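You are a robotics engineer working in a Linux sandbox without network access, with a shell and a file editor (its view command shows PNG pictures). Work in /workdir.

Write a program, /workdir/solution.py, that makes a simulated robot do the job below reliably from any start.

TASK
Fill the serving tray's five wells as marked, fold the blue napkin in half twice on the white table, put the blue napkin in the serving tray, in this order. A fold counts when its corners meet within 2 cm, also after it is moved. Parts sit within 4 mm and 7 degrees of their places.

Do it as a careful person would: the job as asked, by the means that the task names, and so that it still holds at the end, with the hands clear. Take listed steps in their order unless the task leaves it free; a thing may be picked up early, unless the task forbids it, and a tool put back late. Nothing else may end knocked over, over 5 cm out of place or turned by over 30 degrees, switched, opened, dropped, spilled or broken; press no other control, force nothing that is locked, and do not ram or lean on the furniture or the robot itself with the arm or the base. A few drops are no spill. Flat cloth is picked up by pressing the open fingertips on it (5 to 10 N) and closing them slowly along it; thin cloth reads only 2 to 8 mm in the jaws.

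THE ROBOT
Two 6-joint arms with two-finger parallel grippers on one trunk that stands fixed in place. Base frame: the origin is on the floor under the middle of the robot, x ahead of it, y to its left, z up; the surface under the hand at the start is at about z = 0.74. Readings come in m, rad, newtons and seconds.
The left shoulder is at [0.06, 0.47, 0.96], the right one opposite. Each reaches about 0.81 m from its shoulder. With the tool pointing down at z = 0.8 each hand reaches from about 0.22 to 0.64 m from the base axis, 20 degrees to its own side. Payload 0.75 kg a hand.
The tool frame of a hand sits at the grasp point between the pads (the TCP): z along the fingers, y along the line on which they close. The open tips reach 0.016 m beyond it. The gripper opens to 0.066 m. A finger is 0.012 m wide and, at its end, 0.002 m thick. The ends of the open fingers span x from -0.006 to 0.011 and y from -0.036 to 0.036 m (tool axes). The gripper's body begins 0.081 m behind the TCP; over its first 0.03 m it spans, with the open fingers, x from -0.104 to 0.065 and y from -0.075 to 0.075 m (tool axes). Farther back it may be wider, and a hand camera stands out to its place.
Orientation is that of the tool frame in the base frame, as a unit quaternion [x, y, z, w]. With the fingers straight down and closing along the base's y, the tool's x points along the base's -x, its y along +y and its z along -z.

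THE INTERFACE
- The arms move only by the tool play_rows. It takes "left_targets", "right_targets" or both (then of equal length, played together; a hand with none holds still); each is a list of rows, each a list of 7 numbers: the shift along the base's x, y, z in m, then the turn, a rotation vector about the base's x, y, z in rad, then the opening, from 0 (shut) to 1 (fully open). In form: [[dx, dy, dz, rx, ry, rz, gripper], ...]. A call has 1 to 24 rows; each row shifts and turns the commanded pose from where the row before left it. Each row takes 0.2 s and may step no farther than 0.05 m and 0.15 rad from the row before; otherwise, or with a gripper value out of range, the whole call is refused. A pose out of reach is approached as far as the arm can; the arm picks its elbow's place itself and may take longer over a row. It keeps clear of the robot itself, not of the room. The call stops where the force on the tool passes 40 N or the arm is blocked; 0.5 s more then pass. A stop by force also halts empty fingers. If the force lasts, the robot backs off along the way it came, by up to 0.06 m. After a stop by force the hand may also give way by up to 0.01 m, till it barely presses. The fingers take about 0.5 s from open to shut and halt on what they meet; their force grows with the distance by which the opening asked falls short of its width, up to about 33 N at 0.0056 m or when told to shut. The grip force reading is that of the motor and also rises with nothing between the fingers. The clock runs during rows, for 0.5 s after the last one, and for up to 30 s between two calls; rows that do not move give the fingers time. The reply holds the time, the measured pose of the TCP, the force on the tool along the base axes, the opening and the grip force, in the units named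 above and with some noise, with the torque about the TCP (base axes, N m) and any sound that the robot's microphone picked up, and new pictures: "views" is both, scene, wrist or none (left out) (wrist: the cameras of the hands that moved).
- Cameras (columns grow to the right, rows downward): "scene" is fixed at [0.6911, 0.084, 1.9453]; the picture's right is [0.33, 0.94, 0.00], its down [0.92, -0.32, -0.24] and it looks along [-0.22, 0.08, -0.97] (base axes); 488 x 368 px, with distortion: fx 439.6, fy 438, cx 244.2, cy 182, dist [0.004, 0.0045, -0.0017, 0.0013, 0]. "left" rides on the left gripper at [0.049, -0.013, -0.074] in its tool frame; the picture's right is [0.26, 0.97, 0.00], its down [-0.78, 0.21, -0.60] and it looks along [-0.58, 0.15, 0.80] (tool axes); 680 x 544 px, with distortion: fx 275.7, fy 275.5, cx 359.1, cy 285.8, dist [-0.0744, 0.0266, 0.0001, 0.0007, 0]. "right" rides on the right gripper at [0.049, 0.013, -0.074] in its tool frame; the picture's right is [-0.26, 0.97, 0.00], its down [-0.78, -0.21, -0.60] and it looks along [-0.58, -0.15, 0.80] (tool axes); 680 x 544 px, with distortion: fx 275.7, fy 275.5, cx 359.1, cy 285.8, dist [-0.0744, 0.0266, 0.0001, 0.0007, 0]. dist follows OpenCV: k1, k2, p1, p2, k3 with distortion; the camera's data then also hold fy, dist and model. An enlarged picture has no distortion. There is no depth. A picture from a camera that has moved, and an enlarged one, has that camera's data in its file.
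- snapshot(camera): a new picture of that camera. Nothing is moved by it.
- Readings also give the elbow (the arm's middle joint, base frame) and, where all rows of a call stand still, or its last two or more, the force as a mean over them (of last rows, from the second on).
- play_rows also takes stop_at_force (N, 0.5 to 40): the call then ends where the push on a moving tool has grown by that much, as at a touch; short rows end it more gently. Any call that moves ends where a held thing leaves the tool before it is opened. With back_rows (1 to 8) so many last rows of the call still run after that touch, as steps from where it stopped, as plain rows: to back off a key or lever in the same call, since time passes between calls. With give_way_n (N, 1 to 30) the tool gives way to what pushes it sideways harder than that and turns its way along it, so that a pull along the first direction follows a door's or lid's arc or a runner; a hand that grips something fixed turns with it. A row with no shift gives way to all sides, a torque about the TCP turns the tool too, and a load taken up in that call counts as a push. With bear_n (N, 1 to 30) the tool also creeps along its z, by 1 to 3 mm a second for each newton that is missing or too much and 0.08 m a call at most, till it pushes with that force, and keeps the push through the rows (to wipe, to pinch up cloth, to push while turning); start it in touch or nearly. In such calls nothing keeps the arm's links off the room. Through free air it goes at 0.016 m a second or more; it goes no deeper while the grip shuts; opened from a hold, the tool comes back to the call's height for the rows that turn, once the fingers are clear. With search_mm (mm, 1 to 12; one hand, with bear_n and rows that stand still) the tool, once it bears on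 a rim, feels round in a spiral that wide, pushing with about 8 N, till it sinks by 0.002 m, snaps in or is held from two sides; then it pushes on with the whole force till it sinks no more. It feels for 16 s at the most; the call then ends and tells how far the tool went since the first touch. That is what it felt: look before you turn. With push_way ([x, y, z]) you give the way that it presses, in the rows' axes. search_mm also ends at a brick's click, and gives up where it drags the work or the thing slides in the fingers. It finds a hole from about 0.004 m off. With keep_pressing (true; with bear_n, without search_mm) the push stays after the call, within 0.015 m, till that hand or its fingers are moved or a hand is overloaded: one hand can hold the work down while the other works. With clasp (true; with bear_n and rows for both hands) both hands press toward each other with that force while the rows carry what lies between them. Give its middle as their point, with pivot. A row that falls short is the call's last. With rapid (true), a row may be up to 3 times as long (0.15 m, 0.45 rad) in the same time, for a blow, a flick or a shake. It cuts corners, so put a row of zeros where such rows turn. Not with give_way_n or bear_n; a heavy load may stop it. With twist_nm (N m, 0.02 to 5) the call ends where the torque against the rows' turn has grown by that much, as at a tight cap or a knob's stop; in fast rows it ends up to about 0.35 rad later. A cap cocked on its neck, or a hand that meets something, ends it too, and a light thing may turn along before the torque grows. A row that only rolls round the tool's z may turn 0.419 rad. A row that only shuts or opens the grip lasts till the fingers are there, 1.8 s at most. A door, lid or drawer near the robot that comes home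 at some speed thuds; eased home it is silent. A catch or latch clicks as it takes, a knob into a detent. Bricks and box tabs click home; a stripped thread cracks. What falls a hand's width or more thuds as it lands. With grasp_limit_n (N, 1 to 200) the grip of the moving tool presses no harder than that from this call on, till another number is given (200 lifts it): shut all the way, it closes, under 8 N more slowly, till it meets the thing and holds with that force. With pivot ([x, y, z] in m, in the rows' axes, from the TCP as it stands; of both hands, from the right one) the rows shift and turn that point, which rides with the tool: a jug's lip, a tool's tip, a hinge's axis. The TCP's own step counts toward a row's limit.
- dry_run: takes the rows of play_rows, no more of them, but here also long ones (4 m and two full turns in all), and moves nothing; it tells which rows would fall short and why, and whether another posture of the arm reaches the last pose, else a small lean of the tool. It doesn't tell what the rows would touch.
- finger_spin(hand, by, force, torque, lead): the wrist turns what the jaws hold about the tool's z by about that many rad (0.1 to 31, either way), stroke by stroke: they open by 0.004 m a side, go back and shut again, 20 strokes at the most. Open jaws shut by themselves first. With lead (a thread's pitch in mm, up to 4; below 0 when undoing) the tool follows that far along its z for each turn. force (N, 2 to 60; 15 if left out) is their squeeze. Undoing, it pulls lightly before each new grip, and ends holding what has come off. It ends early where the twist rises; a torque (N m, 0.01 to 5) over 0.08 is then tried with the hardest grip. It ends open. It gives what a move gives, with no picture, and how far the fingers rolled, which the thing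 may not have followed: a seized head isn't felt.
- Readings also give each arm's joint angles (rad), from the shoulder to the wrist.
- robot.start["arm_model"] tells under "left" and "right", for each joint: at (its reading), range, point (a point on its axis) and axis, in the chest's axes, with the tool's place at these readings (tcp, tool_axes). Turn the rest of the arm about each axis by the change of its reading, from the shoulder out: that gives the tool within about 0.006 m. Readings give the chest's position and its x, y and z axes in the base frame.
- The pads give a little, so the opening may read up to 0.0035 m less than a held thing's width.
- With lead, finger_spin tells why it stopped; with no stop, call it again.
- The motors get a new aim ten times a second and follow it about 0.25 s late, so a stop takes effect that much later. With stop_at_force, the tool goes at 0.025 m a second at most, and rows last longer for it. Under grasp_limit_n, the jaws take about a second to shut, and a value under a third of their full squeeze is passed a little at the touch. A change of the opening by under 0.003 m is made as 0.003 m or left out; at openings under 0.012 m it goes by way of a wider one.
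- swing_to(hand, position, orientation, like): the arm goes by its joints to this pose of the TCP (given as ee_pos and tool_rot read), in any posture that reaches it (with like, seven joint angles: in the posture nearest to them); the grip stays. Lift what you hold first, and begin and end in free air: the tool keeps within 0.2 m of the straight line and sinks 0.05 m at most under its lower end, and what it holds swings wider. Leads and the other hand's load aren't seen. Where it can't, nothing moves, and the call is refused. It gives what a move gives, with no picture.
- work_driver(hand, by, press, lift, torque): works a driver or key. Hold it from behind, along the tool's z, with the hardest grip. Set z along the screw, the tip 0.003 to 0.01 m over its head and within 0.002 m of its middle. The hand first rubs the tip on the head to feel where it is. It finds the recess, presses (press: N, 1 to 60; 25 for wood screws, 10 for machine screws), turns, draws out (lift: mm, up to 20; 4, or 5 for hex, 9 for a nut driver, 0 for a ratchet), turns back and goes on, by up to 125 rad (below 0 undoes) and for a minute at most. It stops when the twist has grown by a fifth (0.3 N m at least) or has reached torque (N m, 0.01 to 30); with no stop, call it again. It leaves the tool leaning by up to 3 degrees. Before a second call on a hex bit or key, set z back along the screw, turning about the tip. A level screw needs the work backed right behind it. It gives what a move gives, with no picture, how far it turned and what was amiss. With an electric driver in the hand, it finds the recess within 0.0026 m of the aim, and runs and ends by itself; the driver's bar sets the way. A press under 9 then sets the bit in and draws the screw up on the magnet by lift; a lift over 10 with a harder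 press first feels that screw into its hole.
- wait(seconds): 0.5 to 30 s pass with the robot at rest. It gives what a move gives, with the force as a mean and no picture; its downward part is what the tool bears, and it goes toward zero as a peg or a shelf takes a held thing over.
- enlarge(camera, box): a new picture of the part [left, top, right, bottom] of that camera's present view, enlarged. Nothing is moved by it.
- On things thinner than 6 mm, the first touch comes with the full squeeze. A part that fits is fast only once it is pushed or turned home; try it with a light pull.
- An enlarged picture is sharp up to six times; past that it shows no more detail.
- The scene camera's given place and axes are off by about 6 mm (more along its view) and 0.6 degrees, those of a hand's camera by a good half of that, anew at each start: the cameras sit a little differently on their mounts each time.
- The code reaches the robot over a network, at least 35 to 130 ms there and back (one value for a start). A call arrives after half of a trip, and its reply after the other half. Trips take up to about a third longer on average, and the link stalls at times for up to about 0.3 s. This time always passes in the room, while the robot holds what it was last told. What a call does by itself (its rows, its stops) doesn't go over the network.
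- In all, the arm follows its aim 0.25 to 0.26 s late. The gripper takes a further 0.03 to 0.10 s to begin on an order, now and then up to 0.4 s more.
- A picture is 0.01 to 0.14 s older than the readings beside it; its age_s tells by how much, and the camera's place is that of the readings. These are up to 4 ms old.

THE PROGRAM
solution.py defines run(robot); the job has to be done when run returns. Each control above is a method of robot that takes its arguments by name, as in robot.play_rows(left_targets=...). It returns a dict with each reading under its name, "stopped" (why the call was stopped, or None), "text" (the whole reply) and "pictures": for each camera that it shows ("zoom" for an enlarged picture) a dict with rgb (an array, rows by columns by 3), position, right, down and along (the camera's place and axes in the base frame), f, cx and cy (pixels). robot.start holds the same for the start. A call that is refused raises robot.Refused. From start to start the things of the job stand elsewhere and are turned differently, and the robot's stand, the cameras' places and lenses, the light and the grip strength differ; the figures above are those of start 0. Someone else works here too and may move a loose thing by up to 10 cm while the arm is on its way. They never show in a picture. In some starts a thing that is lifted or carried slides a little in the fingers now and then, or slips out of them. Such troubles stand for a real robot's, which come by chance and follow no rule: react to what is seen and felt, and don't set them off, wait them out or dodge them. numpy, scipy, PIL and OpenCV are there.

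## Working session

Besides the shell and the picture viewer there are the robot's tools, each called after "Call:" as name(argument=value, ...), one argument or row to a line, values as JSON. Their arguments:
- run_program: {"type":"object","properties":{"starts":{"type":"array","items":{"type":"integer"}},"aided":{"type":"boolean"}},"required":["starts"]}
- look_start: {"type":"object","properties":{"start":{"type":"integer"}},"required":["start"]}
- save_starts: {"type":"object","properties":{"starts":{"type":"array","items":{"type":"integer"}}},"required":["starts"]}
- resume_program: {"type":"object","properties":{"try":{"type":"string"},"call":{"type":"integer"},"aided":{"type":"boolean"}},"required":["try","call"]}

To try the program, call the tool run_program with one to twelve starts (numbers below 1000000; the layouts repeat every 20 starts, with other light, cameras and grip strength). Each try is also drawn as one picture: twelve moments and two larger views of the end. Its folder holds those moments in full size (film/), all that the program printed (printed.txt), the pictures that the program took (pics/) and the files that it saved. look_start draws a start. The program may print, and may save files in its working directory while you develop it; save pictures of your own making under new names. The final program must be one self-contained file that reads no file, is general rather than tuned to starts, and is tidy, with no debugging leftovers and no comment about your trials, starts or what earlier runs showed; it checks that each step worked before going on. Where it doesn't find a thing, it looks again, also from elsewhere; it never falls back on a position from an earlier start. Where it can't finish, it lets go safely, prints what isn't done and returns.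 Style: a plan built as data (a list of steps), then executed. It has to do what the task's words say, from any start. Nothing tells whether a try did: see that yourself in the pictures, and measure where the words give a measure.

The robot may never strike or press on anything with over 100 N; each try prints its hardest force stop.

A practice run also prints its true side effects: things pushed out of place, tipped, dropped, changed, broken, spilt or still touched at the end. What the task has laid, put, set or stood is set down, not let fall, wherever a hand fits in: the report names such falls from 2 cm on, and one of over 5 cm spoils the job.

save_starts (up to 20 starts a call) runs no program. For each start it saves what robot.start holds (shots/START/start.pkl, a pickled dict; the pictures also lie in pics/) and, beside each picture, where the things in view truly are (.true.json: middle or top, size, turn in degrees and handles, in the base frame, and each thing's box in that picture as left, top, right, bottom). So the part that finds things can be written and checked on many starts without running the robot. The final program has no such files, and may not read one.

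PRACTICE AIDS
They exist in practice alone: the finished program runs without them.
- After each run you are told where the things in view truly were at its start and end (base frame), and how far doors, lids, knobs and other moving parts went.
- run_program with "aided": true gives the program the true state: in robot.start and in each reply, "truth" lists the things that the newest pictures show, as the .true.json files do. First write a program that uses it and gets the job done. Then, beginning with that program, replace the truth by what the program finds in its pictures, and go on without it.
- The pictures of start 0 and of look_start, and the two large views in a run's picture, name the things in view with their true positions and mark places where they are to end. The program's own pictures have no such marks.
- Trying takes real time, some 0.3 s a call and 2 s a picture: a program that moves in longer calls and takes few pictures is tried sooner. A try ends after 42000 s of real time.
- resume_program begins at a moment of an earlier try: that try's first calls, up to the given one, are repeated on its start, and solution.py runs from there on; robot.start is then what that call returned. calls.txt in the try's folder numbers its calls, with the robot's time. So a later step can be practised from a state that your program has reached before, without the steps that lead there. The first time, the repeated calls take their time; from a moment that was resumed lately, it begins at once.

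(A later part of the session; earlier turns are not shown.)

Call:
run_program(
  starts=[20,21,23,25,27,30,36,33,44,45,48,56],
  aided=true,
)

```text
start 20: the program ran to its end; ended at 415 s after 166 calls; force stops 0; side effects: none; picture: runs/052_start20/film.png
truly, at the start (base frame, m): serving tray middle [0.568, 0.34, 0.756], turned 86.0 degrees; juice glass middle [0.585, 0.424, 0.786], turned 86.0 degrees; green dip pot middle [0.676, 0.372, 0.769], turned 86.0 degrees; yellow butter pot middle [0.668, 0.272, 0.767], turned 86.0 degrees; white salt shaker middle [0.571, 0.245, 0.773], turned 86.0 degrees; black pepper shaker middle [0.578, 0.329, 0.773], turned 86.0 degrees; blue napkin middle [0.445, -0.02, 0.74], its own corners [[0.261, 0.169, 0.741], [0.259, -0.194, 0.741], [0.62, -0.203, 0.741], [0.622, 0.161, 0.741]], 100% lying open; white table top [0.52, 0.13, 0.74], turned -90.0 degrees; serving tray top [0.61, 0.337, 0.746], turned 86.0 degrees
truly, at the end (base frame, m): serving tray middle [0.568, 0.34, 0.756], turned 86.0 degrees; juice glass middle [0.619, 0.419, 0.786], turned 111.0 degrees; green dip pot middle [0.438, 0.306, 0.781], turned -32.0 degrees; yellow butter pot middle [0.668, 0.272, 0.767], turned 86.0 degrees; white salt shaker middle [0.447, 0.422, 0.785], turned 138.0 degrees; black pepper shaker middle [0.449, 0.469, 0.785], turned 144.0 degrees; blue napkin middle [0.445, -0.02, 0.74], its own corners [[0.261, 0.169, 0.741], [0.259, -0.194, 0.741], [0.62, -0.203, 0.741], [0.622, 0.161, 0.741]], 100% lying open; white table top [0.52, 0.13, 0.74], turned -90.0 degrees; serving tray top [0.61, 0.337, 0.746], turned 86.0 degrees; yellow screw cap middle [0.28, -0.493, 0.757], turned 0.0 degrees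; blue screw cap middle [0.28, -0.558, 0.757], turned 0.0 degrees; red screw cap middle [0.28, -0.428, 0.757], turned 0.0 degrees; white dripper middle [0.355, -0.501, 0.76], turned 0.0 degrees; white dripper middle [0.355, -0.453, 0.76], turned 0.0 degrees; white dripper middle [0.355, -0.549, 0.76], turned 0.0 degrees; green screw cap middle [0.28, -0.623, 0.757], turned 0.0 degrees
The pepper shaker has fallen over.
The dip pot has fallen over.
The salt shaker has fallen over.

start 21: the program ran to its end; ended at 269 s after 123 calls; force stops 0; side effects: none; picture: runs/052_start21/film.png
truly, at the start (base frame, m): serving tray middle [0.503, 0.396, 0.756], turned -98.0 degrees; juice glass middle [0.481, 0.313, 0.786], turned -98.0 degrees; green dip pot middle [0.393, 0.371, 0.769], turned -98.0 degrees; yellow butter pot middle [0.407, 0.47, 0.767], turned -98.0 degrees; white salt shaker middle [0.506, 0.492, 0.773], turned -98.0 degrees; black pepper shaker middle [0.494, 0.407, 0.773], turned -98.0 degrees; blue napkin middle [0.485, -0.081, 0.74], its own corners [[0.329, 0.131, 0.741], [0.28, -0.227, 0.741], [0.633, -0.286, 0.741], [0.685, 0.074, 0.741]], 100% lying open; white table top [0.52, 0.13, 0.74], turned -90.0 degrees; serving tray top [0.462, 0.402, 0.746], turned -98.0 degrees
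truly, at the end (base frame, m): serving tray middle [0.503, 0.396, 0.756], turned -98.0 degrees; juice glass middle [0.481, 0.313, 0.786], turned -98.0 degrees; green dip pot middle [0.394, 0.371, 0.769], turned -98.0 degrees; yellow butter pot middle [0.628, 0.359, 0.779], turned 32.0 degrees; white salt shaker middle [0.458, 0.445, 0.773], turned -103.0 degrees; black pepper shaker middle [0.614, 0.259, 0.785], turned 62.0 degrees; blue napkin middle [0.485, -0.081, 0.74], its own corners [[0.329, 0.131, 0.741], [0.28, -0.227, 0.741], [0.633, -0.286, 0.741], [0.685, 0.074, 0.741]], 100% lying open; white table top [0.52, 0.13, 0.74], turned -90.0 degrees; serving tray top [0.462, 0.402, 0.746], turned -98.0 degrees; yellow screw cap middle [0.28, -0.493, 0.757], turned 0.0 degrees; blue screw cap middle [0.28, -0.558, 0.757], turned 0.0 degrees; red screw cap middle [0.28, -0.428, 0.757], turned 0.0 degrees; white dripper middle [0.355, -0.501, 0.76], turned 0.0 degrees; white dripper middle [0.355, -0.453, 0.76], turned 0.0 degrees; white dripper middle [0.355, -0.549, 0.76], turned 0.0 degrees; green screw cap middle [0.28, -0.623, 0.757], turned 0.0 degrees
The pepper shaker has fallen over.
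The pepper shaker has fallen over.
The pepper shaker has fallen over.
Trying again: the pepper shaker or the tray has moved.

start 23: the program ran to its end; ended at 691 s after 269 calls; force stops 0; side effects: none; picture: runs/052_start23/film.png
truly, at the start (base frame, m): serving tray middle [0.558, 0.372, 0.756], turned -77.0 degrees; juice glass middle [0.567, 0.287, 0.786], turned -77.0 degrees; green dip pot middle [0.464, 0.31, 0.769], turned -77.0 degrees; yellow butter pot middle [0.442, 0.408, 0.767], turned -77.0 degrees; white salt shaker middle [0.527, 0.463, 0.773], turned -77.0 degrees; black pepper shaker middle [0.546, 0.38, 0.773], turned -77.0 degrees; blue napkin middle [0.495, -0.02, 0.74], its own corners [[0.311, 0.169, 0.741], [0.309, -0.194, 0.741], [0.67, -0.203, 0.741], [0.672, 0.161, 0.741]], 100% lying open; white table top [0.57, 0.13, 0.74], turned -90.0 degrees; serving tray top [0.517, 0.363, 0.746], turned -77.0 degrees
truly, at the end (base frame, m): serving tray middle [0.558, 0.372, 0.756], turned -77.0 degrees; juice glass middle [0.567, 0.287, 0.786], turned -77.0 degrees; green dip pot middle [0.675, 0.442, 0.781], turned -126.0 degrees; yellow butter pot middle [0.443, 0.408, 0.767], turned -77.0 degrees; white salt shaker middle [0.697, 0.329, 0.785], turned 8.0 degrees; black pepper shaker middle [0.709, 0.283, 0.785], turned -26.0 degrees; blue napkin middle [0.495, -0.02, 0.74], its own corners [[0.311, 0.169, 0.741], [0.309, -0.194, 0.741], [0.67, -0.203, 0.741], [0.672, 0.161, 0.741]], 100% lying open; white table top [0.57, 0.13, 0.74], turned -90.0 degrees; serving tray top [0.518, 0.363, 0.746], turned -77.0 degrees; yellow screw cap middle [0.33, -0.493, 0.757], turned 0.0 degrees; blue screw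 cap middle [0.33, -0.558, 0.757], turned 0.0 degrees; red screw cap middle [0.33, -0.428, 0.757], turned 0.0 degrees; green screw cap middle [0.33, -0.623, 0.757], turned 0.0 degrees; white dripper middle [0.405, -0.501, 0.76], turned 0.0 degrees; white dripper middle [0.405, -0.453, 0.76], turned 0.0 degrees; white dripper middle [0.405, -0.549, 0.76], turned 0.0 degrees
The pepper shaker has fallen over.
The pepper shaker has fallen over.
Trying again: the pepper shaker or the tray has moved.
The dip pot has fallen over.
The dip pot has fallen over.
The dip pot has fallen over.
The dip pot has fallen over.
The dip pot has fallen over.
The dip pot has fallen over.
The salt shaker has fallen over.
The salt shaker has fallen over.

start 25: the program ran to its end; ended at 395 s after 177 calls; force stops 0; side effects: none; picture: runs/052_start25/film.png
truly, at the start (base frame, m): serving tray middle [0.476, 0.392, 0.756], turned 81.0 degrees; juice glass middle [0.499, 0.475, 0.786], turned 81.0 degrees; green dip pot middle [0.586, 0.416, 0.769], turned 81.0 degrees; yellow butter pot middle [0.57, 0.317, 0.767], turned 81.0 degrees; white salt shaker middle [0.471, 0.297, 0.773], turned 81.0 degrees; black pepper shaker middle [0.484, 0.381, 0.773], turned 81.0 degrees; blue napkin middle [0.479, -0.053, 0.74], its own corners [[0.296, 0.136, 0.741], [0.293, -0.227, 0.741], [0.653, -0.236, 0.741], [0.656, 0.127, 0.741]], 100% lying open; white table top [0.57, 0.13, 0.74], turned -90.0 degrees; serving tray top [0.517, 0.386, 0.746], turned 81.0 degrees
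truly, at the end (base frame, m): serving tray middle [0.476, 0.392, 0.756], turned 81.0 degrees; juice glass middle [0.333, 0.3, 0.798], turned -150.0 degrees; green dip pot middle [0.586, 0.416, 0.769], turned 81.0 degrees; yellow butter pot middle [0.57, 0.317, 0.767], turned 81.0 degrees; white salt shaker middle [0.362, 0.484, 0.785], turned -123.0 degrees; black pepper shaker middle [0.368, 0.531, 0.785], turned -50.0 degrees; blue napkin middle [0.479, -0.053, 0.74], its own corners [[0.296, 0.136, 0.741], [0.293, -0.227, 0.741], [0.653, -0.236, 0.741], [0.656, 0.127, 0.741]], 100% lying open; white table top [0.57, 0.13, 0.74], turned -90.0 degrees; serving tray top [0.517, 0.386, 0.746], turned 81.0 degrees; yellow screw cap middle [0.33, -0.493, 0.757], turned 0.0 degrees; blue screw cap middle [0.33, -0.558, 0.757], turned 0.0 degrees; red screw cap middle [0.33, -0.428, 0.757], turned 0.0 degrees; green screw cap middle [0.33, -0.623, 0.757], turned 0.0 degrees; white dripper middle [0.405, -0.501, 0.76], turned 0.0 degrees; white dripper middle [0.405, -0.453, 0.76], turned 0.0 degrees; white dripper middle [0.405, -0.549, 0.76], turned 0.0 degrees
The pepper shaker has fallen over.
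Trying again: the pepper shaker or the tray has moved.
The salt shaker has fallen over.
The juice glass has fallen over.

start 27: the program ran to its end; ended at 366 s after 140 calls; force stops 0; side effects: none; picture: runs/052_start27/film.png
truly, at the start (base frame, m): serving tray middle [0.461, 0.385, 0.756], turned 177.0 degrees; juice glass middle [0.377, 0.399, 0.786], turned 177.0 degrees; green dip pot middle [0.427, 0.492, 0.769], turned 177.0 degrees; yellow butter pot middle [0.526, 0.487, 0.767], turned 177.0 degrees; white salt shaker middle [0.557, 0.39, 0.773], turned 177.0 degrees; black pepper shaker middle [0.472, 0.394, 0.773], turned 177.0 degrees; blue napkin middle [0.481, -0.078, 0.74], its own corners [[0.306, 0.119, 0.741], [0.288, -0.244, 0.741], [0.647, -0.268, 0.741], [0.665, 0.094, 0.741]], 100% lying open; white table top [0.57, 0.13, 0.74], turned -90.0 degrees; serving tray top [0.463, 0.426, 0.746], turned 177.0 degrees
truly, at the end (base frame, m): serving tray middle [0.461, 0.385, 0.756], turned 177.0 degrees; juice glass middle [0.41, 0.425, 0.786], turned -174.0 degrees; green dip pot middle [0.44, 0.487, 0.769], turned -179.0 degrees; yellow butter pot middle [0.435, 0.258, 0.779], turned 165.0 degrees; white salt shaker middle [0.382, 0.26, 0.785], turned -152.0 degrees; black pepper shaker middle [0.554, 0.362, 0.773], turned -98.0 degrees; blue napkin middle [0.481, -0.078, 0.74], its own corners [[0.306, 0.119, 0.741], [0.288, -0.244, 0.741], [0.647, -0.268, 0.741], [0.665, 0.094, 0.741]], 100% lying open; white table top [0.57, 0.13, 0.74], turned -90.0 degrees; serving tray top [0.463, 0.426, 0.746], turned 177.0 degrees; yellow screw cap middle [0.33, -0.493, 0.757], turned 0.0 degrees; blue screw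 cap middle [0.33, -0.558, 0.757], turned 0.0 degrees; red screw cap middle [0.33, -0.428, 0.757], turned 0.0 degrees; green screw cap middle [0.33, -0.623, 0.757], turned 0.0 degrees; white dripper middle [0.405, -0.501, 0.76], turned 0.0 degrees; white dripper middle [0.405, -0.453, 0.76], turned 0.0 degrees; white dripper middle [0.405, -0.549, 0.76], turned 0.0 degrees
The salt shaker has fallen over.
The pepper shaker has fallen over.
The butter pot has fallen over.

start 30: the program ran to its end; ended at 486 s after 208 calls; force stops 0; side effects: none; picture: runs/052_start30/film.png
truly, at the start (base frame, m): serving tray middle [0.608, 0.373, 0.756], turned -12.0 degrees; juice glass middle [0.69, 0.347, 0.786], turned -12.0 degrees; green dip pot middle [0.627, 0.263, 0.769], turned -12.0 degrees; yellow butter pot middle [0.529, 0.283, 0.767], turned -12.0 degrees; white salt shaker middle [0.513, 0.383, 0.773], turned -12.0 degrees; black pepper shaker middle [0.597, 0.366, 0.773], turned -12.0 degrees; blue napkin middle [0.506, -0.069, 0.74], its own corners [[0.336, 0.132, 0.741], [0.309, -0.229, 0.741], [0.667, -0.263, 0.741], [0.695, 0.099, 0.741]], 100% lying open; white table top [0.57, 0.13, 0.74], turned -90.0 degrees; serving tray top [0.6, 0.333, 0.746], turned -12.0 degrees
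truly, at the end (base frame, m): serving tray middle [0.613, 0.373, 0.756], turned -11.0 degrees; juice glass middle [0.697, 0.348, 0.786], turned -7.0 degrees; green dip pot middle [0.632, 0.262, 0.769], turned -11.0 degrees; yellow butter pot middle [0.657, 0.494, 0.779], turned 63.0 degrees; white salt shaker middle [0.709, 0.484, 0.785], turned -69.0 degrees; black pepper shaker middle [0.756, 0.475, 0.785], turned -133.0 degrees; blue napkin middle [0.506, -0.069, 0.74], its own corners [[0.336, 0.132, 0.741], [0.309, -0.229, 0.741], [0.667, -0.263, 0.741], [0.695, 0.099, 0.741]], 100% lying open; white table top [0.57, 0.13, 0.74], turned -90.0 degrees; serving tray top [0.605, 0.332, 0.746], turned -11.0 degrees; yellow screw cap middle [0.33, -0.493, 0.757], turned 0.0 degrees; blue screw cap middle [0.33, -0.558, 0.757], turned 0.0 degrees; red screw cap middle [0.33, -0.428, 0.757], turned 0.0 degrees; green screw cap middle [0.33, -0.623, 0.757], turned 0.0 degrees; white dripper middle [0.405, -0.501, 0.76], turned 0.0 degrees; white dripper middle [0.405, -0.453, 0.76], turned 0.0 degrees; white dripper middle [0.405, -0.549, 0.76], turned 0.0 degrees
The salt shaker has fallen over.
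The pepper shaker has fallen over.
The pepper shaker has fallen over.
The pepper shaker has fallen over.
The pepper shaker has fallen over.
The pepper shaker has fallen over.
The pepper shaker has fallen over.
The butter pot has fallen over.

start 36: the program ran to its end; ended at 577 s after 235 calls; force stops 0; side effects: none; picture: runs/052_start36/film.png
truly, at the start (base frame, m): serving tray middle [0.528, 0.376, 0.756], turned -81.0 degrees; juice glass middle [0.53, 0.291, 0.786], turned -81.0 degrees; green dip pot middle [0.43, 0.321, 0.769], turned -81.0 degrees; yellow butter pot middle [0.415, 0.42, 0.767], turned -81.0 degrees; white salt shaker middle [0.504, 0.469, 0.773], turned -81.0 degrees; black pepper shaker middle [0.516, 0.385, 0.773], turned -81.0 degrees; blue napkin middle [0.451, -0.076, 0.74], its own corners [[0.287, 0.13, 0.741], [0.25, -0.231, 0.741], [0.607, -0.275, 0.741], [0.644, 0.086, 0.741]], 100% lying open; white table top [0.52, 0.13, 0.74], turned -90.0 degrees; serving tray top [0.487, 0.37, 0.746], turned -81.0 degrees
truly, at the end (base frame, m): serving tray middle [0.528, 0.376, 0.756], turned -81.0 degrees; juice glass middle [0.53, 0.291, 0.786], turned -81.0 degrees; green dip pot middle [0.43, 0.321, 0.769], turned -81.0 degrees; yellow butter pot middle [0.658, 0.376, 0.779], turned -140.0 degrees; white salt shaker middle [0.666, 0.323, 0.785], turned 96.0 degrees; black pepper shaker middle [0.671, 0.275, 0.785], turned -37.0 degrees; blue napkin middle [0.451, -0.076, 0.74], its own corners [[0.287, 0.13, 0.741], [0.25, -0.231, 0.741], [0.607, -0.275, 0.741], [0.644, 0.086, 0.741]], 100% lying open; white table top [0.52, 0.13, 0.74], turned -90.0 degrees; serving tray top [0.487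, 0.37, 0.746], turned -81.0 degrees; yellow screw cap middle [0.28, -0.493, 0.757], turned 0.0 degrees; blue screw cap middle [0.28, -0.558, 0.757], turned 0.0 degrees; red screw cap middle [0.28, -0.428, 0.757], turned 0.0 degrees; white dripper middle [0.355, -0.501, 0.76], turned 0.0 degrees; white dripper middle [0.355, -0.453, 0.76], turned 0.0 degrees; white dripper middle [0.355, -0.549, 0.76], turned 0.0 degrees; green screw cap middle [0.28, -0.623, 0.757], turned 0.0 degrees
The salt shaker has fallen over.
The salt shaker has fallen over.
The pepper shaker has fallen over.
Trying again: the pepper shaker is caught on the rim.
The butter pot has fallen over.
Trying again: the butter pot is caught on the rim.

start 33: the program ran to its end; ended at 708 s after 357 calls; force stops 0; side effects: none; picture: runs/052_start33/film.png
truly, at the start (base frame, m): serving tray middle [0.611, 0.399, 0.756], turned 2.0 degrees; juice glass middle [0.696, 0.392, 0.786], turned 2.0 degrees; green dip pot middle [0.655, 0.296, 0.769], turned 2.0 degrees; yellow butter pot middle [0.555, 0.292, 0.767], turned 2.0 degrees; white salt shaker middle [0.516, 0.385, 0.773], turned 2.0 degrees; black pepper shaker middle [0.601, 0.388, 0.773], turned 2.0 degrees; blue napkin middle [0.434, -0.015, 0.74], its own corners [[0.254, 0.178, 0.741], [0.245, -0.185, 0.741], [0.605, -0.201, 0.741], [0.614, 0.162, 0.741]], 100% lying open; white table top [0.52, 0.18, 0.74], turned -90.0 degrees; serving tray top [0.612, 0.357, 0.746], turned 2.0 degrees; red screw cap middle [0.28, -0.378, 0.757], turned 0.0 degrees
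truly, at the end (base frame, m): serving tray middle [0.609, 0.399, 0.756], turned 3.0 degrees; juice glass middle [0.695, 0.393, 0.786], turned 3.0 degrees; green dip pot middle [0.654, 0.296, 0.769], turned 3.0 degrees; yellow butter pot middle [0.622, 0.527, 0.779], turned -165.0 degrees; white salt shaker middle [0.677, 0.53, 0.785], turned 37.0 degrees; black pepper shaker middle [0.724, 0.531, 0.785], turned -109.0 degrees; blue napkin middle [0.434, -0.015, 0.74], its own corners [[0.254, 0.178, 0.741], [0.245, -0.185, 0.741], [0.605, -0.201, 0.741], [0.614, 0.162, 0.741]], 100% lying open; white table top [0.52, 0.18, 0.74], turned -90.0 degrees; serving tray top [0.611, 0.357, 0.746], turned 3.0 degrees; blue screw cap middle [0.28, -0.508, 0.757], turned 0.0 degrees; yellow screw cap middle [0.28, -0.443, 0.757], turned 0.0 degrees; green screw cap middle [0.28, -0.573, 0.757], turned 0.0 degrees; white dripper middle [0.355, -0.499, 0.76], turned 0.0 degrees; white dripper middle [0.355, -0.547, 0.76], turned 0.0 degrees; white dripper middle [0.355, -0.451, 0.76], turned 0.0 degrees; red screw cap middle [0.28, -0.378, 0.757], turned 0.0 degrees
The salt shaker has fallen over.
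The pepper shaker has fallen over.
Trying again: the pepper shaker is caught on the rim.
Trying again: the pepper shaker is caught on the rim.
Trying again: the pepper shaker is caught on the rim.
Trying again: the pepper shaker is caught on the rim.
Trying again: the pepper shaker is caught on the rim.
Trying again: the pepper shaker is caught on the rim.
The butter pot has fallen over.
The butter pot has fallen over.

start 44: the program ran to its end; ended at 616 s after 287 calls; force stops 0; side effects: none; picture: runs/052_start44/film.png
truly, at the start (base frame, m): serving tray middle [0.465, 0.354, 0.756], turned -94.0 degrees; juice glass middle [0.45, 0.27, 0.786], turned -94.0 degrees; green dip pot middle [0.358, 0.321, 0.769], turned -94.0 degrees; yellow butter pot middle [0.364, 0.421, 0.767], turned -94.0 degrees; white salt shaker middle [0.461, 0.45, 0.773], turned -94.0 degrees; black pepper shaker middle [0.456, 0.365, 0.773], turned -94.0 degrees; blue napkin middle [0.477, -0.009, 0.74], its own corners [[0.269, 0.152, 0.741], [0.318, -0.206, 0.741], [0.675, -0.165, 0.741], [0.626, 0.194, 0.741]], 100% lying open; white table top [0.57, 0.13, 0.74], turned -90.0 degrees; serving tray top [0.424, 0.357, 0.746], turned -94.0 degrees
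truly, at the end (base frame, m): serving tray middle [0.465, 0.354, 0.756], turned -94.0 degrees; juice glass middle [0.45, 0.27, 0.786], turned -94.0 degrees; green dip pot middle [0.595, 0.389, 0.781], turned 163.0 degrees; yellow butter pot middle [0.591, 0.325, 0.779], turned -92.0 degrees; white salt shaker middle [0.587, 0.274, 0.785], turned -8.0 degrees; black pepper shaker middle [0.584, 0.224, 0.785], turned -89.0 degrees; blue napkin middle [0.477, -0.009, 0.74], its own corners [[0.269, 0.152, 0.741], [0.318, -0.206, 0.741], [0.675, -0.165, 0.741], [0.626, 0.194, 0.741]], 100% lying open; white table top [0.57, 0.13, 0.74], turned -90.0 degrees; serving tray top [0.424, 0.357, 0.746], turned -94.0 degrees; yellow screw cap middle [0.33, -0.493, 0.757], turned 0.0 degrees; blue screw cap middle [0.33, -0.558, 0.757], turned 0.0 degrees; red screw cap middle [0.33, -0.428, 0.757], turned 0.0 degrees; green screw cap middle [0.33, -0.623, 0.757], turned 0.0 degrees; white dripper middle [0.405, -0.501, 0.76], turned 0.0 degrees; white dripper middle [0.405, -0.453, 0.76], turned 0.0 degrees; white dripper middle [0.405, -0.549, 0.76], turned 0.0 degrees
The pepper shaker has fallen over.
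The pepper shaker has fallen over.
Trying again: the pepper shaker or the tray has moved.
Trying again: the pepper shaker or the tray has moved.
Trying again: an arm was stopped on its way (stopped in row 5 (left hand): the held thing left the tool; the commanded pose is now the measured one).
The pepper shaker has fallen over.
The dip pot has fallen over.
The dip pot has fallen over.
The salt shaker has fallen over.
The salt shaker has fallen over.
The salt shaker has fallen over.
Trying again: the salt shaker is caught on the rim.

start 45: the program ran to its end; ended at 326 s after 152 calls; force stops 0; side effects: none; picture: runs/052_start45/film.png
truly, at the start (base frame, m): serving tray middle [0.476, 0.392, 0.756], turned 81.0 degrees; juice glass middle [0.499, 0.475, 0.786], turned 81.0 degrees; green dip pot middle [0.586, 0.416, 0.769], turned 81.0 degrees; yellow butter pot middle [0.57, 0.317, 0.767], turned 81.0 degrees; white salt shaker middle [0.471, 0.297, 0.773], turned 81.0 degrees; black pepper shaker middle [0.484, 0.381, 0.773], turned 81.0 degrees; blue napkin middle [0.479, -0.053, 0.74], its own corners [[0.296, 0.136, 0.741], [0.293, -0.227, 0.741], [0.653, -0.236, 0.741], [0.656, 0.127, 0.741]], 100% lying open; white table top [0.57, 0.13, 0.74], turned -90.0 degrees; serving tray top [0.517, 0.386, 0.746], turned 81.0 degrees
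truly, at the end (base frame, m): serving tray middle [0.476, 0.392, 0.756], turned 81.0 degrees; juice glass middle [0.499, 0.475, 0.786], turned 81.0 degrees; green dip pot middle [0.586, 0.416, 0.769], turned 81.0 degrees; yellow butter pot middle [0.352, 0.432, 0.779], turned 76.0 degrees; white salt shaker middle [0.359, 0.483, 0.785], turned 100.0 degrees; black pepper shaker middle [0.367, 0.531, 0.785], turned -80.0 degrees; blue napkin middle [0.479, -0.053, 0.74], its own corners [[0.296, 0.136, 0.741], [0.293, -0.227, 0.741], [0.653, -0.236, 0.741], [0.656, 0.127, 0.741]], 100% lying open; white table top [0.57, 0.13, 0.74], turned -90.0 degrees; serving tray top [0.517, 0.386, 0.746], turned 81.0 degrees; yellow screw cap middle [0.33, -0.493, 0.757], turned 0.0 degrees; blue screw cap middle [0.33, -0.558, 0.757], turned 0.0 degrees; red screw cap middle [0.33, -0.428, 0.757], turned 0.0 degrees; green screw cap middle [0.33, -0.623, 0.757], turned 0.0 degrees; white dripper middle [0.405, -0.501, 0.76], turned 0.0 degrees; white dripper middle [0.405, -0.453, 0.76], turned 0.0 degrees; white dripper middle [0.405, -0.549, 0.76], turned 0.0 degrees
The salt shaker has fallen over.
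The salt shaker has fallen over.
The pepper shaker has fallen over.
The butter pot has fallen over.
The butter pot has fallen over.

start 48: the program ran to its end; ended at 552 s after 218 calls; force stops 0; side effects: none; picture: runs/052_start48/film.png
truly, at the start (base frame, m): serving tray middle [0.453, 0.354, 0.756], turned -94.0 degrees; juice glass middle [0.437, 0.27, 0.786], turned -94.0 degrees; green dip pot middle [0.346, 0.321, 0.769], turned -94.0 degrees; yellow butter pot middle [0.352, 0.421, 0.767], turned -94.0 degrees; white salt shaker middle [0.449, 0.45, 0.773], turned -94.0 degrees; black pepper shaker middle [0.444, 0.365, 0.773], turned -94.0 degrees; blue napkin middle [0.424, -0.084, 0.74], its own corners [[0.265, 0.126, 0.741], [0.219, -0.234, 0.741], [0.575, -0.287, 0.741], [0.621, 0.074, 0.741]], 100% lying open; white table top [0.52, 0.08, 0.74], turned -90.0 degrees; serving tray top [0.412, 0.357, 0.746], turned -94.0 degrees
truly, at the end (base frame, m): serving tray middle [0.456, 0.358, 0.756], turned -95.0 degrees; juice glass middle [0.438, 0.274, 0.786], turned -95.0 degrees; green dip pot middle [0.347, 0.327, 0.769], turned -94.0 degrees; yellow butter pot middle [0.443, 0.449, 0.767], turned -146.0 degrees; white salt shaker middle [0.577, 0.273, 0.785], turned 138.0 degrees; black pepper shaker middle [0.573, 0.228, 0.785], turned -51.0 degrees; blue napkin middle [0.424, -0.084, 0.74], its own corners [[0.265, 0.126, 0.741], [0.219, -0.234, 0.741], [0.575, -0.287, 0.741], [0.621, 0.074, 0.741]], 100% lying open; white table top [0.52, 0.08, 0.74], turned -90.0 degrees; serving tray top [0.414, 0.361, 0.746], turned -95.0 degrees; red screw cap middle [0.28, -0.478, 0.757], turned 0.0 degrees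; yellow screw cap middle [0.28, -0.543, 0.757], turned 0.0 degrees; white dripper middle [0.355, -0.503, 0.76], turned 0.0 degrees; blue screw cap middle [0.28, -0.608, 0.757], turned 0.0 degrees; white dripper middle [0.355, -0.551, 0.76], turned 0.0 degrees; white dripper middle [0.355, -0.599, 0.76], turned 0.0 degrees; dripper stand middle [0.355, -0.575, 0.748], turned -90.0 degrees
The salt shaker has fallen over.
The pepper shaker has fallen over.
The butter pot has fallen over.
The butter pot has fallen over.
The butter pot has fallen over.
The butter pot has fallen over.
The butter pot has fallen over.
The butter pot has fallen over.
The butter pot has fallen over.
The butter pot has fallen over.
The butter pot has fallen over.
The butter pot has fallen over.
The butter pot has fallen over.
The butter pot has fallen over.

start 56: the program ran to its end; ended at 360 s after 170 calls; force stops 0; side effects: none; picture: runs/052_start56/film.png
truly, at the start (base frame, m): serving tray middle [0.528, 0.376, 0.756], turned -81.0 degrees; juice glass middle [0.53, 0.291, 0.786], turned -81.0 degrees; green dip pot middle [0.43, 0.321, 0.769], turned -81.0 degrees; yellow butter pot middle [0.415, 0.42, 0.767], turned -81.0 degrees; white salt shaker middle [0.504, 0.469, 0.773], turned -81.0 degrees; black pepper shaker middle [0.516, 0.385, 0.773], turned -81.0 degrees; blue napkin middle [0.451, -0.076, 0.74], its own corners [[0.287, 0.13, 0.741], [0.25, -0.231, 0.741], [0.607, -0.275, 0.741], [0.644, 0.086, 0.741]], 100% lying open; white table top [0.52, 0.13, 0.74], turned -90.0 degrees; serving tray top [0.487, 0.37, 0.746], turned -81.0 degrees
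truly, at the end (base frame, m): serving tray middle [0.528, 0.376, 0.756], turned -82.0 degrees; juice glass middle [0.53, 0.291, 0.786], turned -81.0 degrees; green dip pot middle [0.648, 0.438, 0.781], turned -22.0 degrees; yellow butter pot middle [0.415, 0.42, 0.767], turned -81.0 degrees; white salt shaker middle [0.664, 0.323, 0.785], turned -105.0 degrees; black pepper shaker middle [0.672, 0.277, 0.785], turned -160.0 degrees; blue napkin middle [0.451, -0.076, 0.74], its own corners [[0.287, 0.13, 0.741], [0.25, -0.231, 0.741], [0.607, -0.275, 0.741], [0.644, 0.086, 0.741]], 100% lying open; white table top [0.52, 0.13, 0.74], turned -90.0 degrees; serving tray top [0.487, 0.37, 0.746], turned -82.0 degrees; yellow screw cap middle [0.28, -0.493, 0.757], turned 0.0 degrees; blue screw cap middle [0.28, -0.558, 0.757], turned 0.0 degrees; red screw cap middle [0.28, -0.428, 0.757], turned 0.0 degrees; white dripper middle [0.355, -0.501, 0.76], turned 0.0 degrees; white dripper middle [0.355, -0.453, 0.76], turned 0.0 degrees; white dripper middle [0.355, -0.549, 0.76], turned 0.0 degrees; green screw cap middle [0.28, -0.623, 0.757], turned 0.0 degrees
The pepper shaker has fallen over.
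The pepper shaker has fallen over.
The dip pot has fallen over.
The dip pot has fallen over.
The salt shaker has fallen over.
```

```bash
cd /workdir && for s in 20 21 23 25 27 30 36 33 44 45 48 56; do echo "== $s"; grep -E "KNOCK|RESULT|TROUBLE|RAKED|rake |CRASH" runs/052_start$s/log.txt | sed -E 's/ (shaker|pot)//; s/\(\[[0-9, ]*\], (True|False)\)//' | cut -c1-130; done
```

```text
== 20
KNOCKED pepper 21 ([0.535, 0.39, 0.759], 90) 
    rake [1, 0, 13] [44, -33, 0]
RAKED pepper 34 ([0.552, 0.375, 0.76], 90)
RESULT pepper ([0.449, 0.469, 0.785], 0)
KNOCKED dip 77 ([0.541, 0.428, 0.77], 87) 
    rake [0, 4, 24] [33, -44, 0]
RAKED dip 91 ([0.553, 0.412, 0.77], 87)
RESULT dip ([0.438, 0.306, 0.781], 0)
KNOCKED salt 128 ([0.534, 0.357, 0.759], 90) 
    rake [0, 2, 13] [53, -13, 0]
RAKED salt 138 ([0.585, 0.349, 0.76], 90)
RESULT salt ([0.447, 0.422, 0.785], 0)
== 21
KNOCK an arm was stopped on its way (stopped in row 9 (left hand): the held thing left the tool; the commanded pose is now the mea
TROUBLE a pose is out of the arm's reach ([0.458, 0.445, 0.773], 0)
KNOCKED pepper 30 ([0.377, 0.518, 0.759], 90) 
    rake [2, -1, 20] [33, -44, 0]
RAKED pepper 40 ([0.387, 0.492, 0.76], 90)
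RESULT pepper ([0.614, 0.259, 0.785], 0)
== 23
KNOCKED pepper 17 ([0.58, 0.425, 0.76], 90) 
    rake [1, -3, 13] [-39, -39, 0]
RAKED pepper 27 ([0.549, 0.381, 0.76], 90)
RESULT pepper ([0.709, 0.284, 0.785], 0)
KNOCKED dip 101 ([0.576, 0.486, 0.77], 87) 
    rake [1, 0, 22] [-24, -50, 0]
RAKED dip 111 ([0.568, 0.447, 0.77], 87)
RESULT dip ([0.675, 0.442, 0.781], 0)
KNOCKED salt 218 ([0.589, 0.421, 0.76], 90) 
    rake [1, 0, 13] [-42, -35, 0]
RAKED salt 228 ([0.571, 0.409, 0.759], 90)
RESULT salt ([0.697, 0.329, 0.785], 0)
== 25
KNOCKED pepper 17 ([0.439, 0.429, 0.76], 90) 
    rake [1, 0, 17] [48, -27, 0]
RAKED pepper 27 ([0.479, 0.41, 0.76], 90)
RESULT pepper ([0.368, 0.531, 0.785], 0)
KNOCKED salt 89 ([0.403, 0.308, 0.759], 90) 
    rake [0, 2, 16] [46, 31, 0]
RAKED salt 99 ([0.434, 0.329, 0.76], 90)
RESULT salt ([0.362, 0.484, 0.785], 0)
KNOCKED juice glass 140 ([0.513, 0.488, 0.773], 88) 
    rake [0, -1, 29] [0, -55, 0]
RAKED juice glass 150 ([0.51, 0.489, 0.773], 88)
RESULT juice glass ([0.333, 0.3, 0.798], 0)
== 27
KNOCKED salt 17 ([0.353, 0.348, 0.76], 90) 
    rake [1, 0, 18] [45, 31, 0]
RAKED salt 27 ([0.364, 0.36, 0.76], 90)
RESULT salt ([0.382, 0.26, 0.785], 0)
KNOCKED pepper 66 ([0.493, 0.346, 0.76], 90) 
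    rake [2, -1, 14] [-22, 50, 0]
RAKED pepper 76 ([0.476, 0.388, 0.76], 90)
TROUBLE a pose is out of the arm's reach ([0.554, 0.362, 0.773], 0)
KNOCKED butter 101 ([0.364, 0.516, 0.766], 86) 
    rake [-1, 0, 29] [40, -37, 0]
RAKED butter 111 ([0.364, 0.516, 0.766], 86)
RESULT butter ([0.435, 0.258, 0.779], 0)
== 30
KNOCK an arm was stopped on its way (stopped in row 18 (left hand): the held thing left the tool; the commanded pose is now the me
KNOCKED salt 17 ([0.502, 0.331, 0.76], 90) 
    rake [0, 0, 15] [55, 3, 0]
RAKED salt 27 ([0.527, 0.336, 0.759], 90)
RESULT salt ([0.704, 0.485, 0.785], 0)
KNOCKED pepper 69 ([0.653, 0.375, 0.76], 90) 
    rake [-1, 2, 64] [-45, -32, 0]
RAKED pepper 79 ([0.658, 0.374, 0.76], 90)
RESULT pepper ([0.756, 0.475, 0.785], 0)
KNOCKED butter 173 ([0.509, 0.279, 0.766], 86) 
    rake [2, 0, 20] [48, 27, 0]
RAKED butter 183 ([0.519, 0.27, 0.766], 86)
RESULT butter ([0.657, 0.494, 0.779], 0)
== 36
KNOCKED salt 17 ([0.459, 0.475, 0.759], 90) 
    rake [-1, 1, 14] [14, -53, 0]
RAKED salt 27 ([0.466, 0.455, 0.76], 90)
RESULT salt ([0.666, 0.323, 0.785], 0)
KNOCKED pepper 83 ([0.498, 0.477, 0.76], 90) 
    rake [1, 1, 15] [-7, -55, 0]
RAKED pepper 93 ([0.492, 0.431, 0.759], 90)
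RESULT pepper ([0.671, 0.275, 0.785], 0)
KNOCKED butter 173 ([0.492, 0.479, 0.766], 86) 
    rake [0, -1, 22] [-2, -55, 0]
RAKED butter 183 ([0.484, 0.465, 0.766], 86)
RESULT butter ([0.658, 0.376, 0.779], 0)
== 33
KNOCKED salt 17 ([0.509, 0.383, 0.76], 90) 
    rake [-1, 1, 13] [53, -13, 0]
RAKED salt 27 ([0.558, 0.376, 0.759], 90)
RESULT salt ([0.679, 0.53, 0.785], 0)
KNOCKED pepper 77 ([0.505, 0.264, 0.76], 90) 
    rake [3, -2, 13] [39, 38, 0]
RAKED pepper 87 ([0.503, 0.333, 0.76], 90)
RESULT pepper ([0.724, 0.531, 0.785], 0)
KNOCKED butter 302 ([0.5, 0.421, 0.766], 86) 
    rake [3, 0, 22] [48, -28, 0]
RAKED butter 312 ([0.499, 0.421, 0.766], 86)
RESULT butter ([0.622, 0.527, 0.779], 0)
== 44
KNOCKED pepper 19 ([0.503, 0.32, 0.76], 90) 
RESULT pepper ([0.584, 0.224, 0.785], 0)
KNOCKED dip 137 ([0.509, 0.387, 0.77], 87) 
RESULT dip ([0.595, 0.389, 0.781], 0)
KNOCKED salt 196 ([0.343, 0.47, 0.759], 90) 
RESULT salt ([0.587, 0.274, 0.785], 0)
== 45
KNOCKED salt 17 ([0.431, 0.36, 0.76], 90) 
RESULT salt ([0.359, 0.483, 0.785], 0)
KNOCKED pepper 71 ([0.441, 0.34, 0.76], 90) 
RESULT pepper ([0.367, 0.531, 0.785], 0)
KNOCKED butter 111 ([0.564, 0.269, 0.766], 86) 
RESULT butter ([0.352, 0.432, 0.779], 0)
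== 48
KNOCKED salt 17 ([0.446, 0.457, 0.76], 90) 
RESULT salt ([0.576, 0.271, 0.785], 0)
KNOCK an arm was stopped on its way (stopped in row 4 (left hand): the held thing left the tool; the commanded pose is now the mea
KNOCKED pepper 62 ([0.419, 0.391, 0.76], 90) 
RESULT pepper ([0.573, 0.226, 0.785], 0)
KNOCKED butter 99 ([0.319, 0.242, 0.766], 86) 
TROUBLE the butter is not in its well ([0.443, 0.449, 0.767], 0)
== 56
KNOCKED pepper 17 ([0.567, 0.386, 0.759], 90) 
RESULT pepper ([0.672, 0.277, 0.785], 0)
KNOCKED dip 77 ([0.43, 0.255, 0.77], 87) 
RESULT dip ([0.648, 0.438, 0.781], 0)
KNOCKED salt 142 ([0.404, 0.355, 0.76], 90) 
RESULT salt ([0.664, 0.323, 0.785], 0)
```

```bash
cd /workdir && grep -vE "bearings|spotted|seated\?|ends|tray fit" runs/052_start27/log.txt | grep -B16 -A2 "TROUBLE" | cut -c1-230; echo; grep -E "KNOCKED butter" -A400 runs/052_start48/log.txt | grep -E "pick lean|lying sighted|at pick|rake|righting" | sed 's/np.float64//g' | cut -c1-170
```

```text
    pick lean 32.0 [466, 370, 766] [-44.  50. 125.] place lean 49.0 [538, 352, 786] [-142.   24.  -22.] width 0.026 
[77] t=218.3 (339) | l [462.9 377.6 815.4] e[-3.1  7.2 -1.4] F[-0.  2.  3.] w42.8 
    lying sighted 0.53 [-5.3 -3.5  0.  -0.   0.  61.5]
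[78] t=219.8 (341) | l [461.  369.5 793.3] e[1.1 2.2 1.5] F[-6.  4.  3.] w42.8 
[79] t=221.2 (342) | l [459.9 370.1 766.2] e[0.1 2.8 0.4] F[-6.  3.  4.] w42.8 
    at pick [0, 3, 0]
[80] t=223.2 (345) | l [460.4 369.5 765.7] e[ 0.6  2.2 -0.1] F[-2.  2.  4.] w25.5 
[81] t=228.8 (351) | l [511.8 371.4 848.5] e[-1.7 10.7 -1.2] F[ 5. -4. -5.] w25.5 
[82] t=231.9 (355) | l [536.2 364.1 826.3] e[-2.4 11.7 -0.3] F[ 1. -1.  3.] w25.5 
[83] t=233.2 (356) | l [539.1 355.7 799.4] e[0.5 3.4 1. ] F[-4.  2.  4.] w25.5 
[84] t=235.4 (359) | l [539.6 355.8 787.4] e[  0.5  -0.2 -12.1] F[-5.  2.  5.] w25.5 
[85] t=236.9 (361) | l [546.  351.2 792.2] e[ 6.3 -4.7  4.9] F[-6.  2.  3.] w47.6 
[86] t=238.3 (362) | l [524.8 348.8 836.7] e[ 5.6 -2.8  2.1] F[ 7. -1. -7.] w47.6 
[87] t=240.0 (364) | l [497.  368.4 895.7] e[ 12.5 -11.7  -0.5] F[ 6. -3. -4.] w47.6 | r [ 240.7 -499.9 1001.9] e[0.7 0.1 1.9] F[ 3. -2.  2.] w66.0 left hand out of reach, approached as far as the arm can: row 5 (row 5: joint 4 at
[88] t=241.1 (365) | l [494.2 370.1 897.4] e[ 23.5 -20.4  -4.6] F[ 8. -1. -4.] w47.6 | r [ 240.5 -499.9 1001.8] e[0.5 0.1 1.8] F[ 4. -2.  2.] w66.0 left hand out of reach, approached as far as the arm can: row 1 (row 1: joint 4 at
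[89] t=242.0 (365) | l [492.5 370.3 898.9] e[ 35.5 -30.6  -8.8] F[ 7. -2. -4.] w47.6 | r [ 240.4 -499.8 1001.7] e[0.4 0.2 1.7] F[ 4. -1.  2.] w66.0 left hand out of reach, approached as far as the arm can: row 1 (row 1: joint 4 at
TROUBLE a pose is out of the arm's reach ([0.554, 0.362, 0.773], 0)
STEP butter pot 89
    grips butter pot 2.38 lean 0.0 0.0 [-108.6 -112.4] room 23 9

    righting [(6.8), (7.13)]
    pick lean 15.0 [304, 253, 772] [-31.  20.  72.] place lean 15.0 [383, 457, 772] [ 32.  24. -86.] width 0.042 RELAY
    lying sighted 0.83 [ 0.8 -0.1  0.   0.   0.  40.5]
    at pick [1, 0, 2]
    righting [(7.4), (7.31)]
    pick lean 0.0 [300, 256, 772] [  -0.   33. -144.] place lean 0.0 [383, 419, 772] [ 0. 34. 49.] width 0.042 RELAY
    lying sighted 0.83 [ -2.2   0.1   0.   -0.   -0.  -81. ]
    righting [(8.2), (9.24)]
    pick lean 15.0 [301, 256, 772] [   9.   51. -159.] place lean 15.0 [383, 416, 772] [-20.  14.  37.] width 0.042 RELAY
    lying sighted 0.73 [   3.6   43.4    0.     0.     0.  3071.1]
    righting [(5.41), (5.4)]
    pick lean 25.0 [300, 261, 773] [ -4.  65. -60.] place lean 15.0 [417, 371, 774] [-19.  47. -54.] width 0.043 RELAY
    lying sighted 0.86 [   -1.1   -43.8     0.      0.     -0.  -2975.1]
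    righting [(7.15), (7.04)]
    pick lean 0.0 [300, 257, 772] [  -0.   33. -143.] place lean 0.0 [383, 419, 772] [ 0. 34. 49.] width 0.042 RELAY
    lying sighted 0.83 [ -2.    0.2   0.    0.   -0.  -84. ]
    at pick [0, 0, 3]
    righting [(6.35), (8.12)]
    pick lean 15.0 [309, 260, 771] [10. 51. 23.] place lean 15.0 [390, 460, 771] [-14.  49. -33.] width 0.042 RELAY
    lying sighted 0.79 [   5.4   42.2    0.    -0.     0.  3048.6]
    righting [(5.24), (5.41), (8.75)]
    pick lean 25.0 [306, 264, 773] [ -3.  65. -58.] place lean 15.0 [418, 374, 774] [-19.  47. -54.] width 0.043 RELAY
    lying sighted 0.86 [   -5.2   -42.3     0.      0.     -0.  -3039.6]
    righting [(6.37), (8.45)]
    pick lean 15.0 [308, 259, 771] [10. 51. 24.] place lean 15.0 [390, 460, 771] [-14.  49. -33.] width 0.042 RELAY
    lying sighted 0.78 [   5.7   42.1    0.    -0.     0.  3032.1]
    righting [(6.33), (8.41)]
    pick lean 15.0 [309, 260, 771] [10. 51. 24.] place lean 15.0 [390, 460, 771] [-14.  49. -33.] width 0.042 RELAY
    lying sighted 0.79 [   5.2   42.1    0.    -0.     0.  3050.1]
    righting [(5.23), (5.39), (8.49), (8.84)]
    pick lean 25.0 [306, 264, 773] [ -3.  65. -58.] place lean 15.0 [418, 374, 774] [-19.  47. -54.] width 0.043 RELAY
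    lying sighted 0.86 [   -4.9   -42.4     0.      0.      0.  -3041.1]
    righting [(6.61), (8.67)]
    pick lean 15.0 [308, 259, 771] [10. 51. 24.] place lean 15.0 [390, 460, 771] [-14.  49. -33.] width 0.042 RELAY
    lying sighted 0.8 [   5.6   42.4    0.    -0.     0.  3011.1]
    righting [(6.37), (8.14)]
    pick lean 15.0 [308, 260, 771] [10. 51. 23.] place lean 15.0 [390, 460, 771] [-14.  49. -33.] width 0.042 RELAY
    lying sighted 0.78 [   5.6   41.9    0.     0.     0.  3047.1]
    righting [(5.23), (5.5), (8.35), (8.7)]
    pick lean 25.0 [306, 264, 773] [ -3.  65. -58.] place lean 15.0 [418, 374, 774] [-19.  48. -54.] width 0.043 RELAY
    lying sighted 0.86 [   -5.4   -41.9     0.      0.      0.  -3048.6]
    righting [(6.39), (8.15)]
    pick lean 15.0 [309, 260, 771] [10. 51. 23.] place lean 15.0 [390, 460, 771] [-14.  49. -33.] width 0.042 RELAY
    lying sighted 0.79 [   5.5   42.1    0.     0.     0.  3051.6]
    righting [(6.45), (8.21)]
    pick lean 15.0 [309, 260, 771] [10. 51. 23.] place lean 15.0 [390, 461, 771] [-14.  49. -33.] width 0.042 RELAY
    lying sighted 0.79 [   5.8   42.1    0.    -0.     0.  3032.1]
    righting [(5.23), (5.62), (7.12)]
    pick lean 25.0 [306, 264, 773] [ -3.  65. -59.] place lean 15.0 [418, 374, 774] [-19.  48. -54.] width 0.043 RELAY
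    lying sighted 0.85 [   -5.5   -42.2     0.      0.      0.  -3026.1]
    righting [(6.47), (8.55)]
    pick lean 15.0 [309, 260, 771] [10. 51. 24.] place lean 15.0 [390, 460, 771] [-14.  49. -33.] width 0.042 RELAY
    lying sighted 0.78 [   5.7   42.3    0.    -0.    -0.  3027.6]
    righting [(6.46), (8.23)]
    pick lean 15.0 [309, 260, 771] [10. 51. 23.] place lean 15.0 [390, 461, 771] [-14.  49. -33.] width 0.042 RELAY
    lying sighted 0.79 [   5.4   41.9    0.     0.     0.  3042.6]
    righting [(5.23), (5.51), (7.0), (8.91)]
    pick lean 25.0 [306, 264, 773] [ -3.  65. -58.] place lean 15.0 [418, 374, 774] [-19.  47. -54.] width 0.043 RELAY
    lying sighted 0.86 [   -5.2   -41.9     0.     -0.      0.  -3041.1]
    righting [(6.43), (8.21)]
    pick lean 15.0 [309, 260, 771] [10. 51. 23.] place lean 15.0 [390, 460, 771] [-14.  49. -33.] width 0.042 RELAY
    lying sighted 0.79 [   5.4   41.9    0.    -0.    -0.  3045.6]
    righting [(6.46), (8.24)]
    pick lean 15.0 [309, 260, 771] [10. 51. 23.] place lean 15.0 [390, 461, 771] [-14.  49. -33.] width 0.042 RELAY
    lying sighted 0.79 [   6.2   41.8    0.     0.     0.  3021.6]
    righting [(5.23), (5.7), (7.14)]
    pick lean 25.0 [306, 264, 773] [ -3.  65. -59.] place lean 15.0 [418, 374, 774] [-19.  47. -54.] width 0.043 RELAY
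    lying sighted 0.86 [   -5.8   -42.1     0.     -0.      0.  -3018.6]
    righting [(6.43), (8.22)]
    pick lean 15.0 [309, 260, 771] [10. 51. 24.] place lean 15.0 [390, 460, 771] [-14.  49. -33.] width 0.042 RELAY
    lying sighted 0.78 [   5.5   42.3    0.     0.    -0.  3033.6]
    righting [(6.37), (8.14)]
    pick lean 15.0 [309, 260, 771] [10. 51. 23.] place lean 15.0 [390, 461, 771] [-14.  49. -33.] width 0.042 RELAY
    lying sighted 0.79 [   5.9   41.9    0.     0.     0.  3030.6]
    righting [(5.23), (5.62), (7.08), (9.08)]
    pick lean 25.0 [306, 264, 773] [ -3.  65. -59.] place lean 15.0 [418, 374, 774] [-19.  48. -54.] width 0.043 RELAY
    lying sighted 0.83 [-2.5 -2.3  0.  -0.   0.  96. ]
    at pick [0, 1, 4]
```

```bash
cd /workdir && grep -E "RAKED pepper" -A1500 runs/052_start33/log.txt | grep -E "grips|foot|reached|NOT SEATED|RESULT" | cut -c1-130 | head -70
```

```text
    grips pepper shaker 3.98 lean 33.0 -1.0 [-96.8 -11.1] room 26 9
    foot pepper shaker [ 0.2 -4.  19.3]
    foot pepper shaker [-0.4 -0.2 10.8]
    foot pepper shaker [1.  0.4 6.3]
    foot pepper shaker [-1.2  2.2  3.1]
    foot pepper shaker [ 0.4 -0.4  1.4]
    foot pepper shaker [ 1.4 -0.1 -0.9]
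    foot pepper shaker [1.4 0.7 4.1]
    foot pepper shaker [1.  0.4 5.9]
    foot pepper shaker [-2.2 -0.2  0.7]
    foot pepper shaker [ 1.8 -0.1  1. ]
    foot pepper shaker [ 0.7  0.4 -1. ]
    foot pepper shaker [-1.2 -0.   3.4]
    foot pepper shaker [-1.7 -0.4  5.7]
    foot pepper shaker [2.1 0.7 4.6]
    foot pepper shaker [-0.8  0.2  0.5]
    foot pepper shaker [ 1.   0.7 -1.5]
    NOT SEATED the pepper shaker is caught on the rim
    grips pepper shaker 4.64 lean 33.0 -1.0 [-56.8 -11. ] room 25 9
    foot pepper shaker [ 3.3  5.1 17.5]
    foot pepper shaker [-0.8 -0.  14.3]
    foot pepper shaker [-1.2 -0.4  5.5]
    foot pepper shaker [ 1.8 -0.9  5.7]
    foot pepper shaker [0.9 0.2 4. ]
    foot pepper shaker [-1.3  0.2  0. ]
    foot pepper shaker [ 1.3  0.5 -0.5]
    foot pepper shaker [-0.5 -0.7 -0.2]
    foot pepper shaker [-0.9 -0.6  2.2]
    foot pepper shaker [-1.5  0.6  2.1]
    foot pepper shaker [ 0.3 -0.6  3.3]
    foot pepper shaker [ 1.4  0.5 -0.6]
    foot pepper shaker [-1.1 -0.6 -0.4]
    foot pepper shaker [ 0.2 -0.1  4.5]
    foot pepper shaker [ 1.3 -0.6  0.2]
    NOT SEATED the pepper shaker is caught on the rim
    grips pepper shaker 5.22 lean 33.0 -1.0 [-57.5  31.2] room 23 6
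    foot pepper shaker [ 1.7  1.4 19.2]
    foot pepper shaker [-2.1 -0.4  7.2]
    foot pepper shaker [ 0.4 -0.3  7.1]
    foot pepper shaker [0.8 0.5 0.4]
    foot pepper shaker [-0.3 -0.6  1.1]
    foot pepper shaker [0.9 0.6 0.4]
    foot pepper shaker [-1.9 -0.3  0.3]
    foot pepper shaker [ 0.4 -0.6  2.2]
    foot pepper shaker [1.3 1.3 0.4]
    NOT SEATED the pepper shaker is caught on the rim
    grips pepper shaker 5.49 lean 33.0 -1.0 [-83.3 -11.1] room 26 9
    foot pepper shaker [ 8.4  2.4 22.7]
    foot pepper shaker [ 0.3  0.8 13.6]
    foot pepper shaker [-0.2 -0.2  5.5]
    foot pepper shaker [ 1.7 -0.2 -0.3]
    foot pepper shaker [-1.1 -2.  -0.2]
    foot pepper shaker [-1.  -2.   2.1]
    foot pepper shaker [2.1 2.2 4.9]
    foot pepper shaker [ 0.5 -0.1  4.2]
    foot pepper shaker [ 1.8 -0.8 -0.4]
    foot pepper shaker [-1.1 -0.1 -0.3]
    foot pepper shaker [-0.8 -0.1  3.3]
    foot pepper shaker [ 0.2 -0.3 -0.3]
    NOT SEATED the pepper shaker is caught on the rim
    grips pepper shaker 5.83 lean 33.0 -1.0 [90.7 31.3] room 23 6
    foot pepper shaker [ 1.4 -1.1 20.9]
    foot pepper shaker [-2.3 -0.3  4.6]
    foot pepper shaker [-0.3  0.4  5.8]
    foot pepper shaker [ 3.2  0.4 -0.2]
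    foot pepper shaker [-0.4 -0.8  1.2]
    foot pepper shaker [ 1.9 -0.7  5.8]
    foot pepper shaker [ 0.4 -0.1  5. ]
    foot pepper shaker [-0.5  0.8 -2. ]
    foot pepper shaker [-1.   0.1 -1.6]
```

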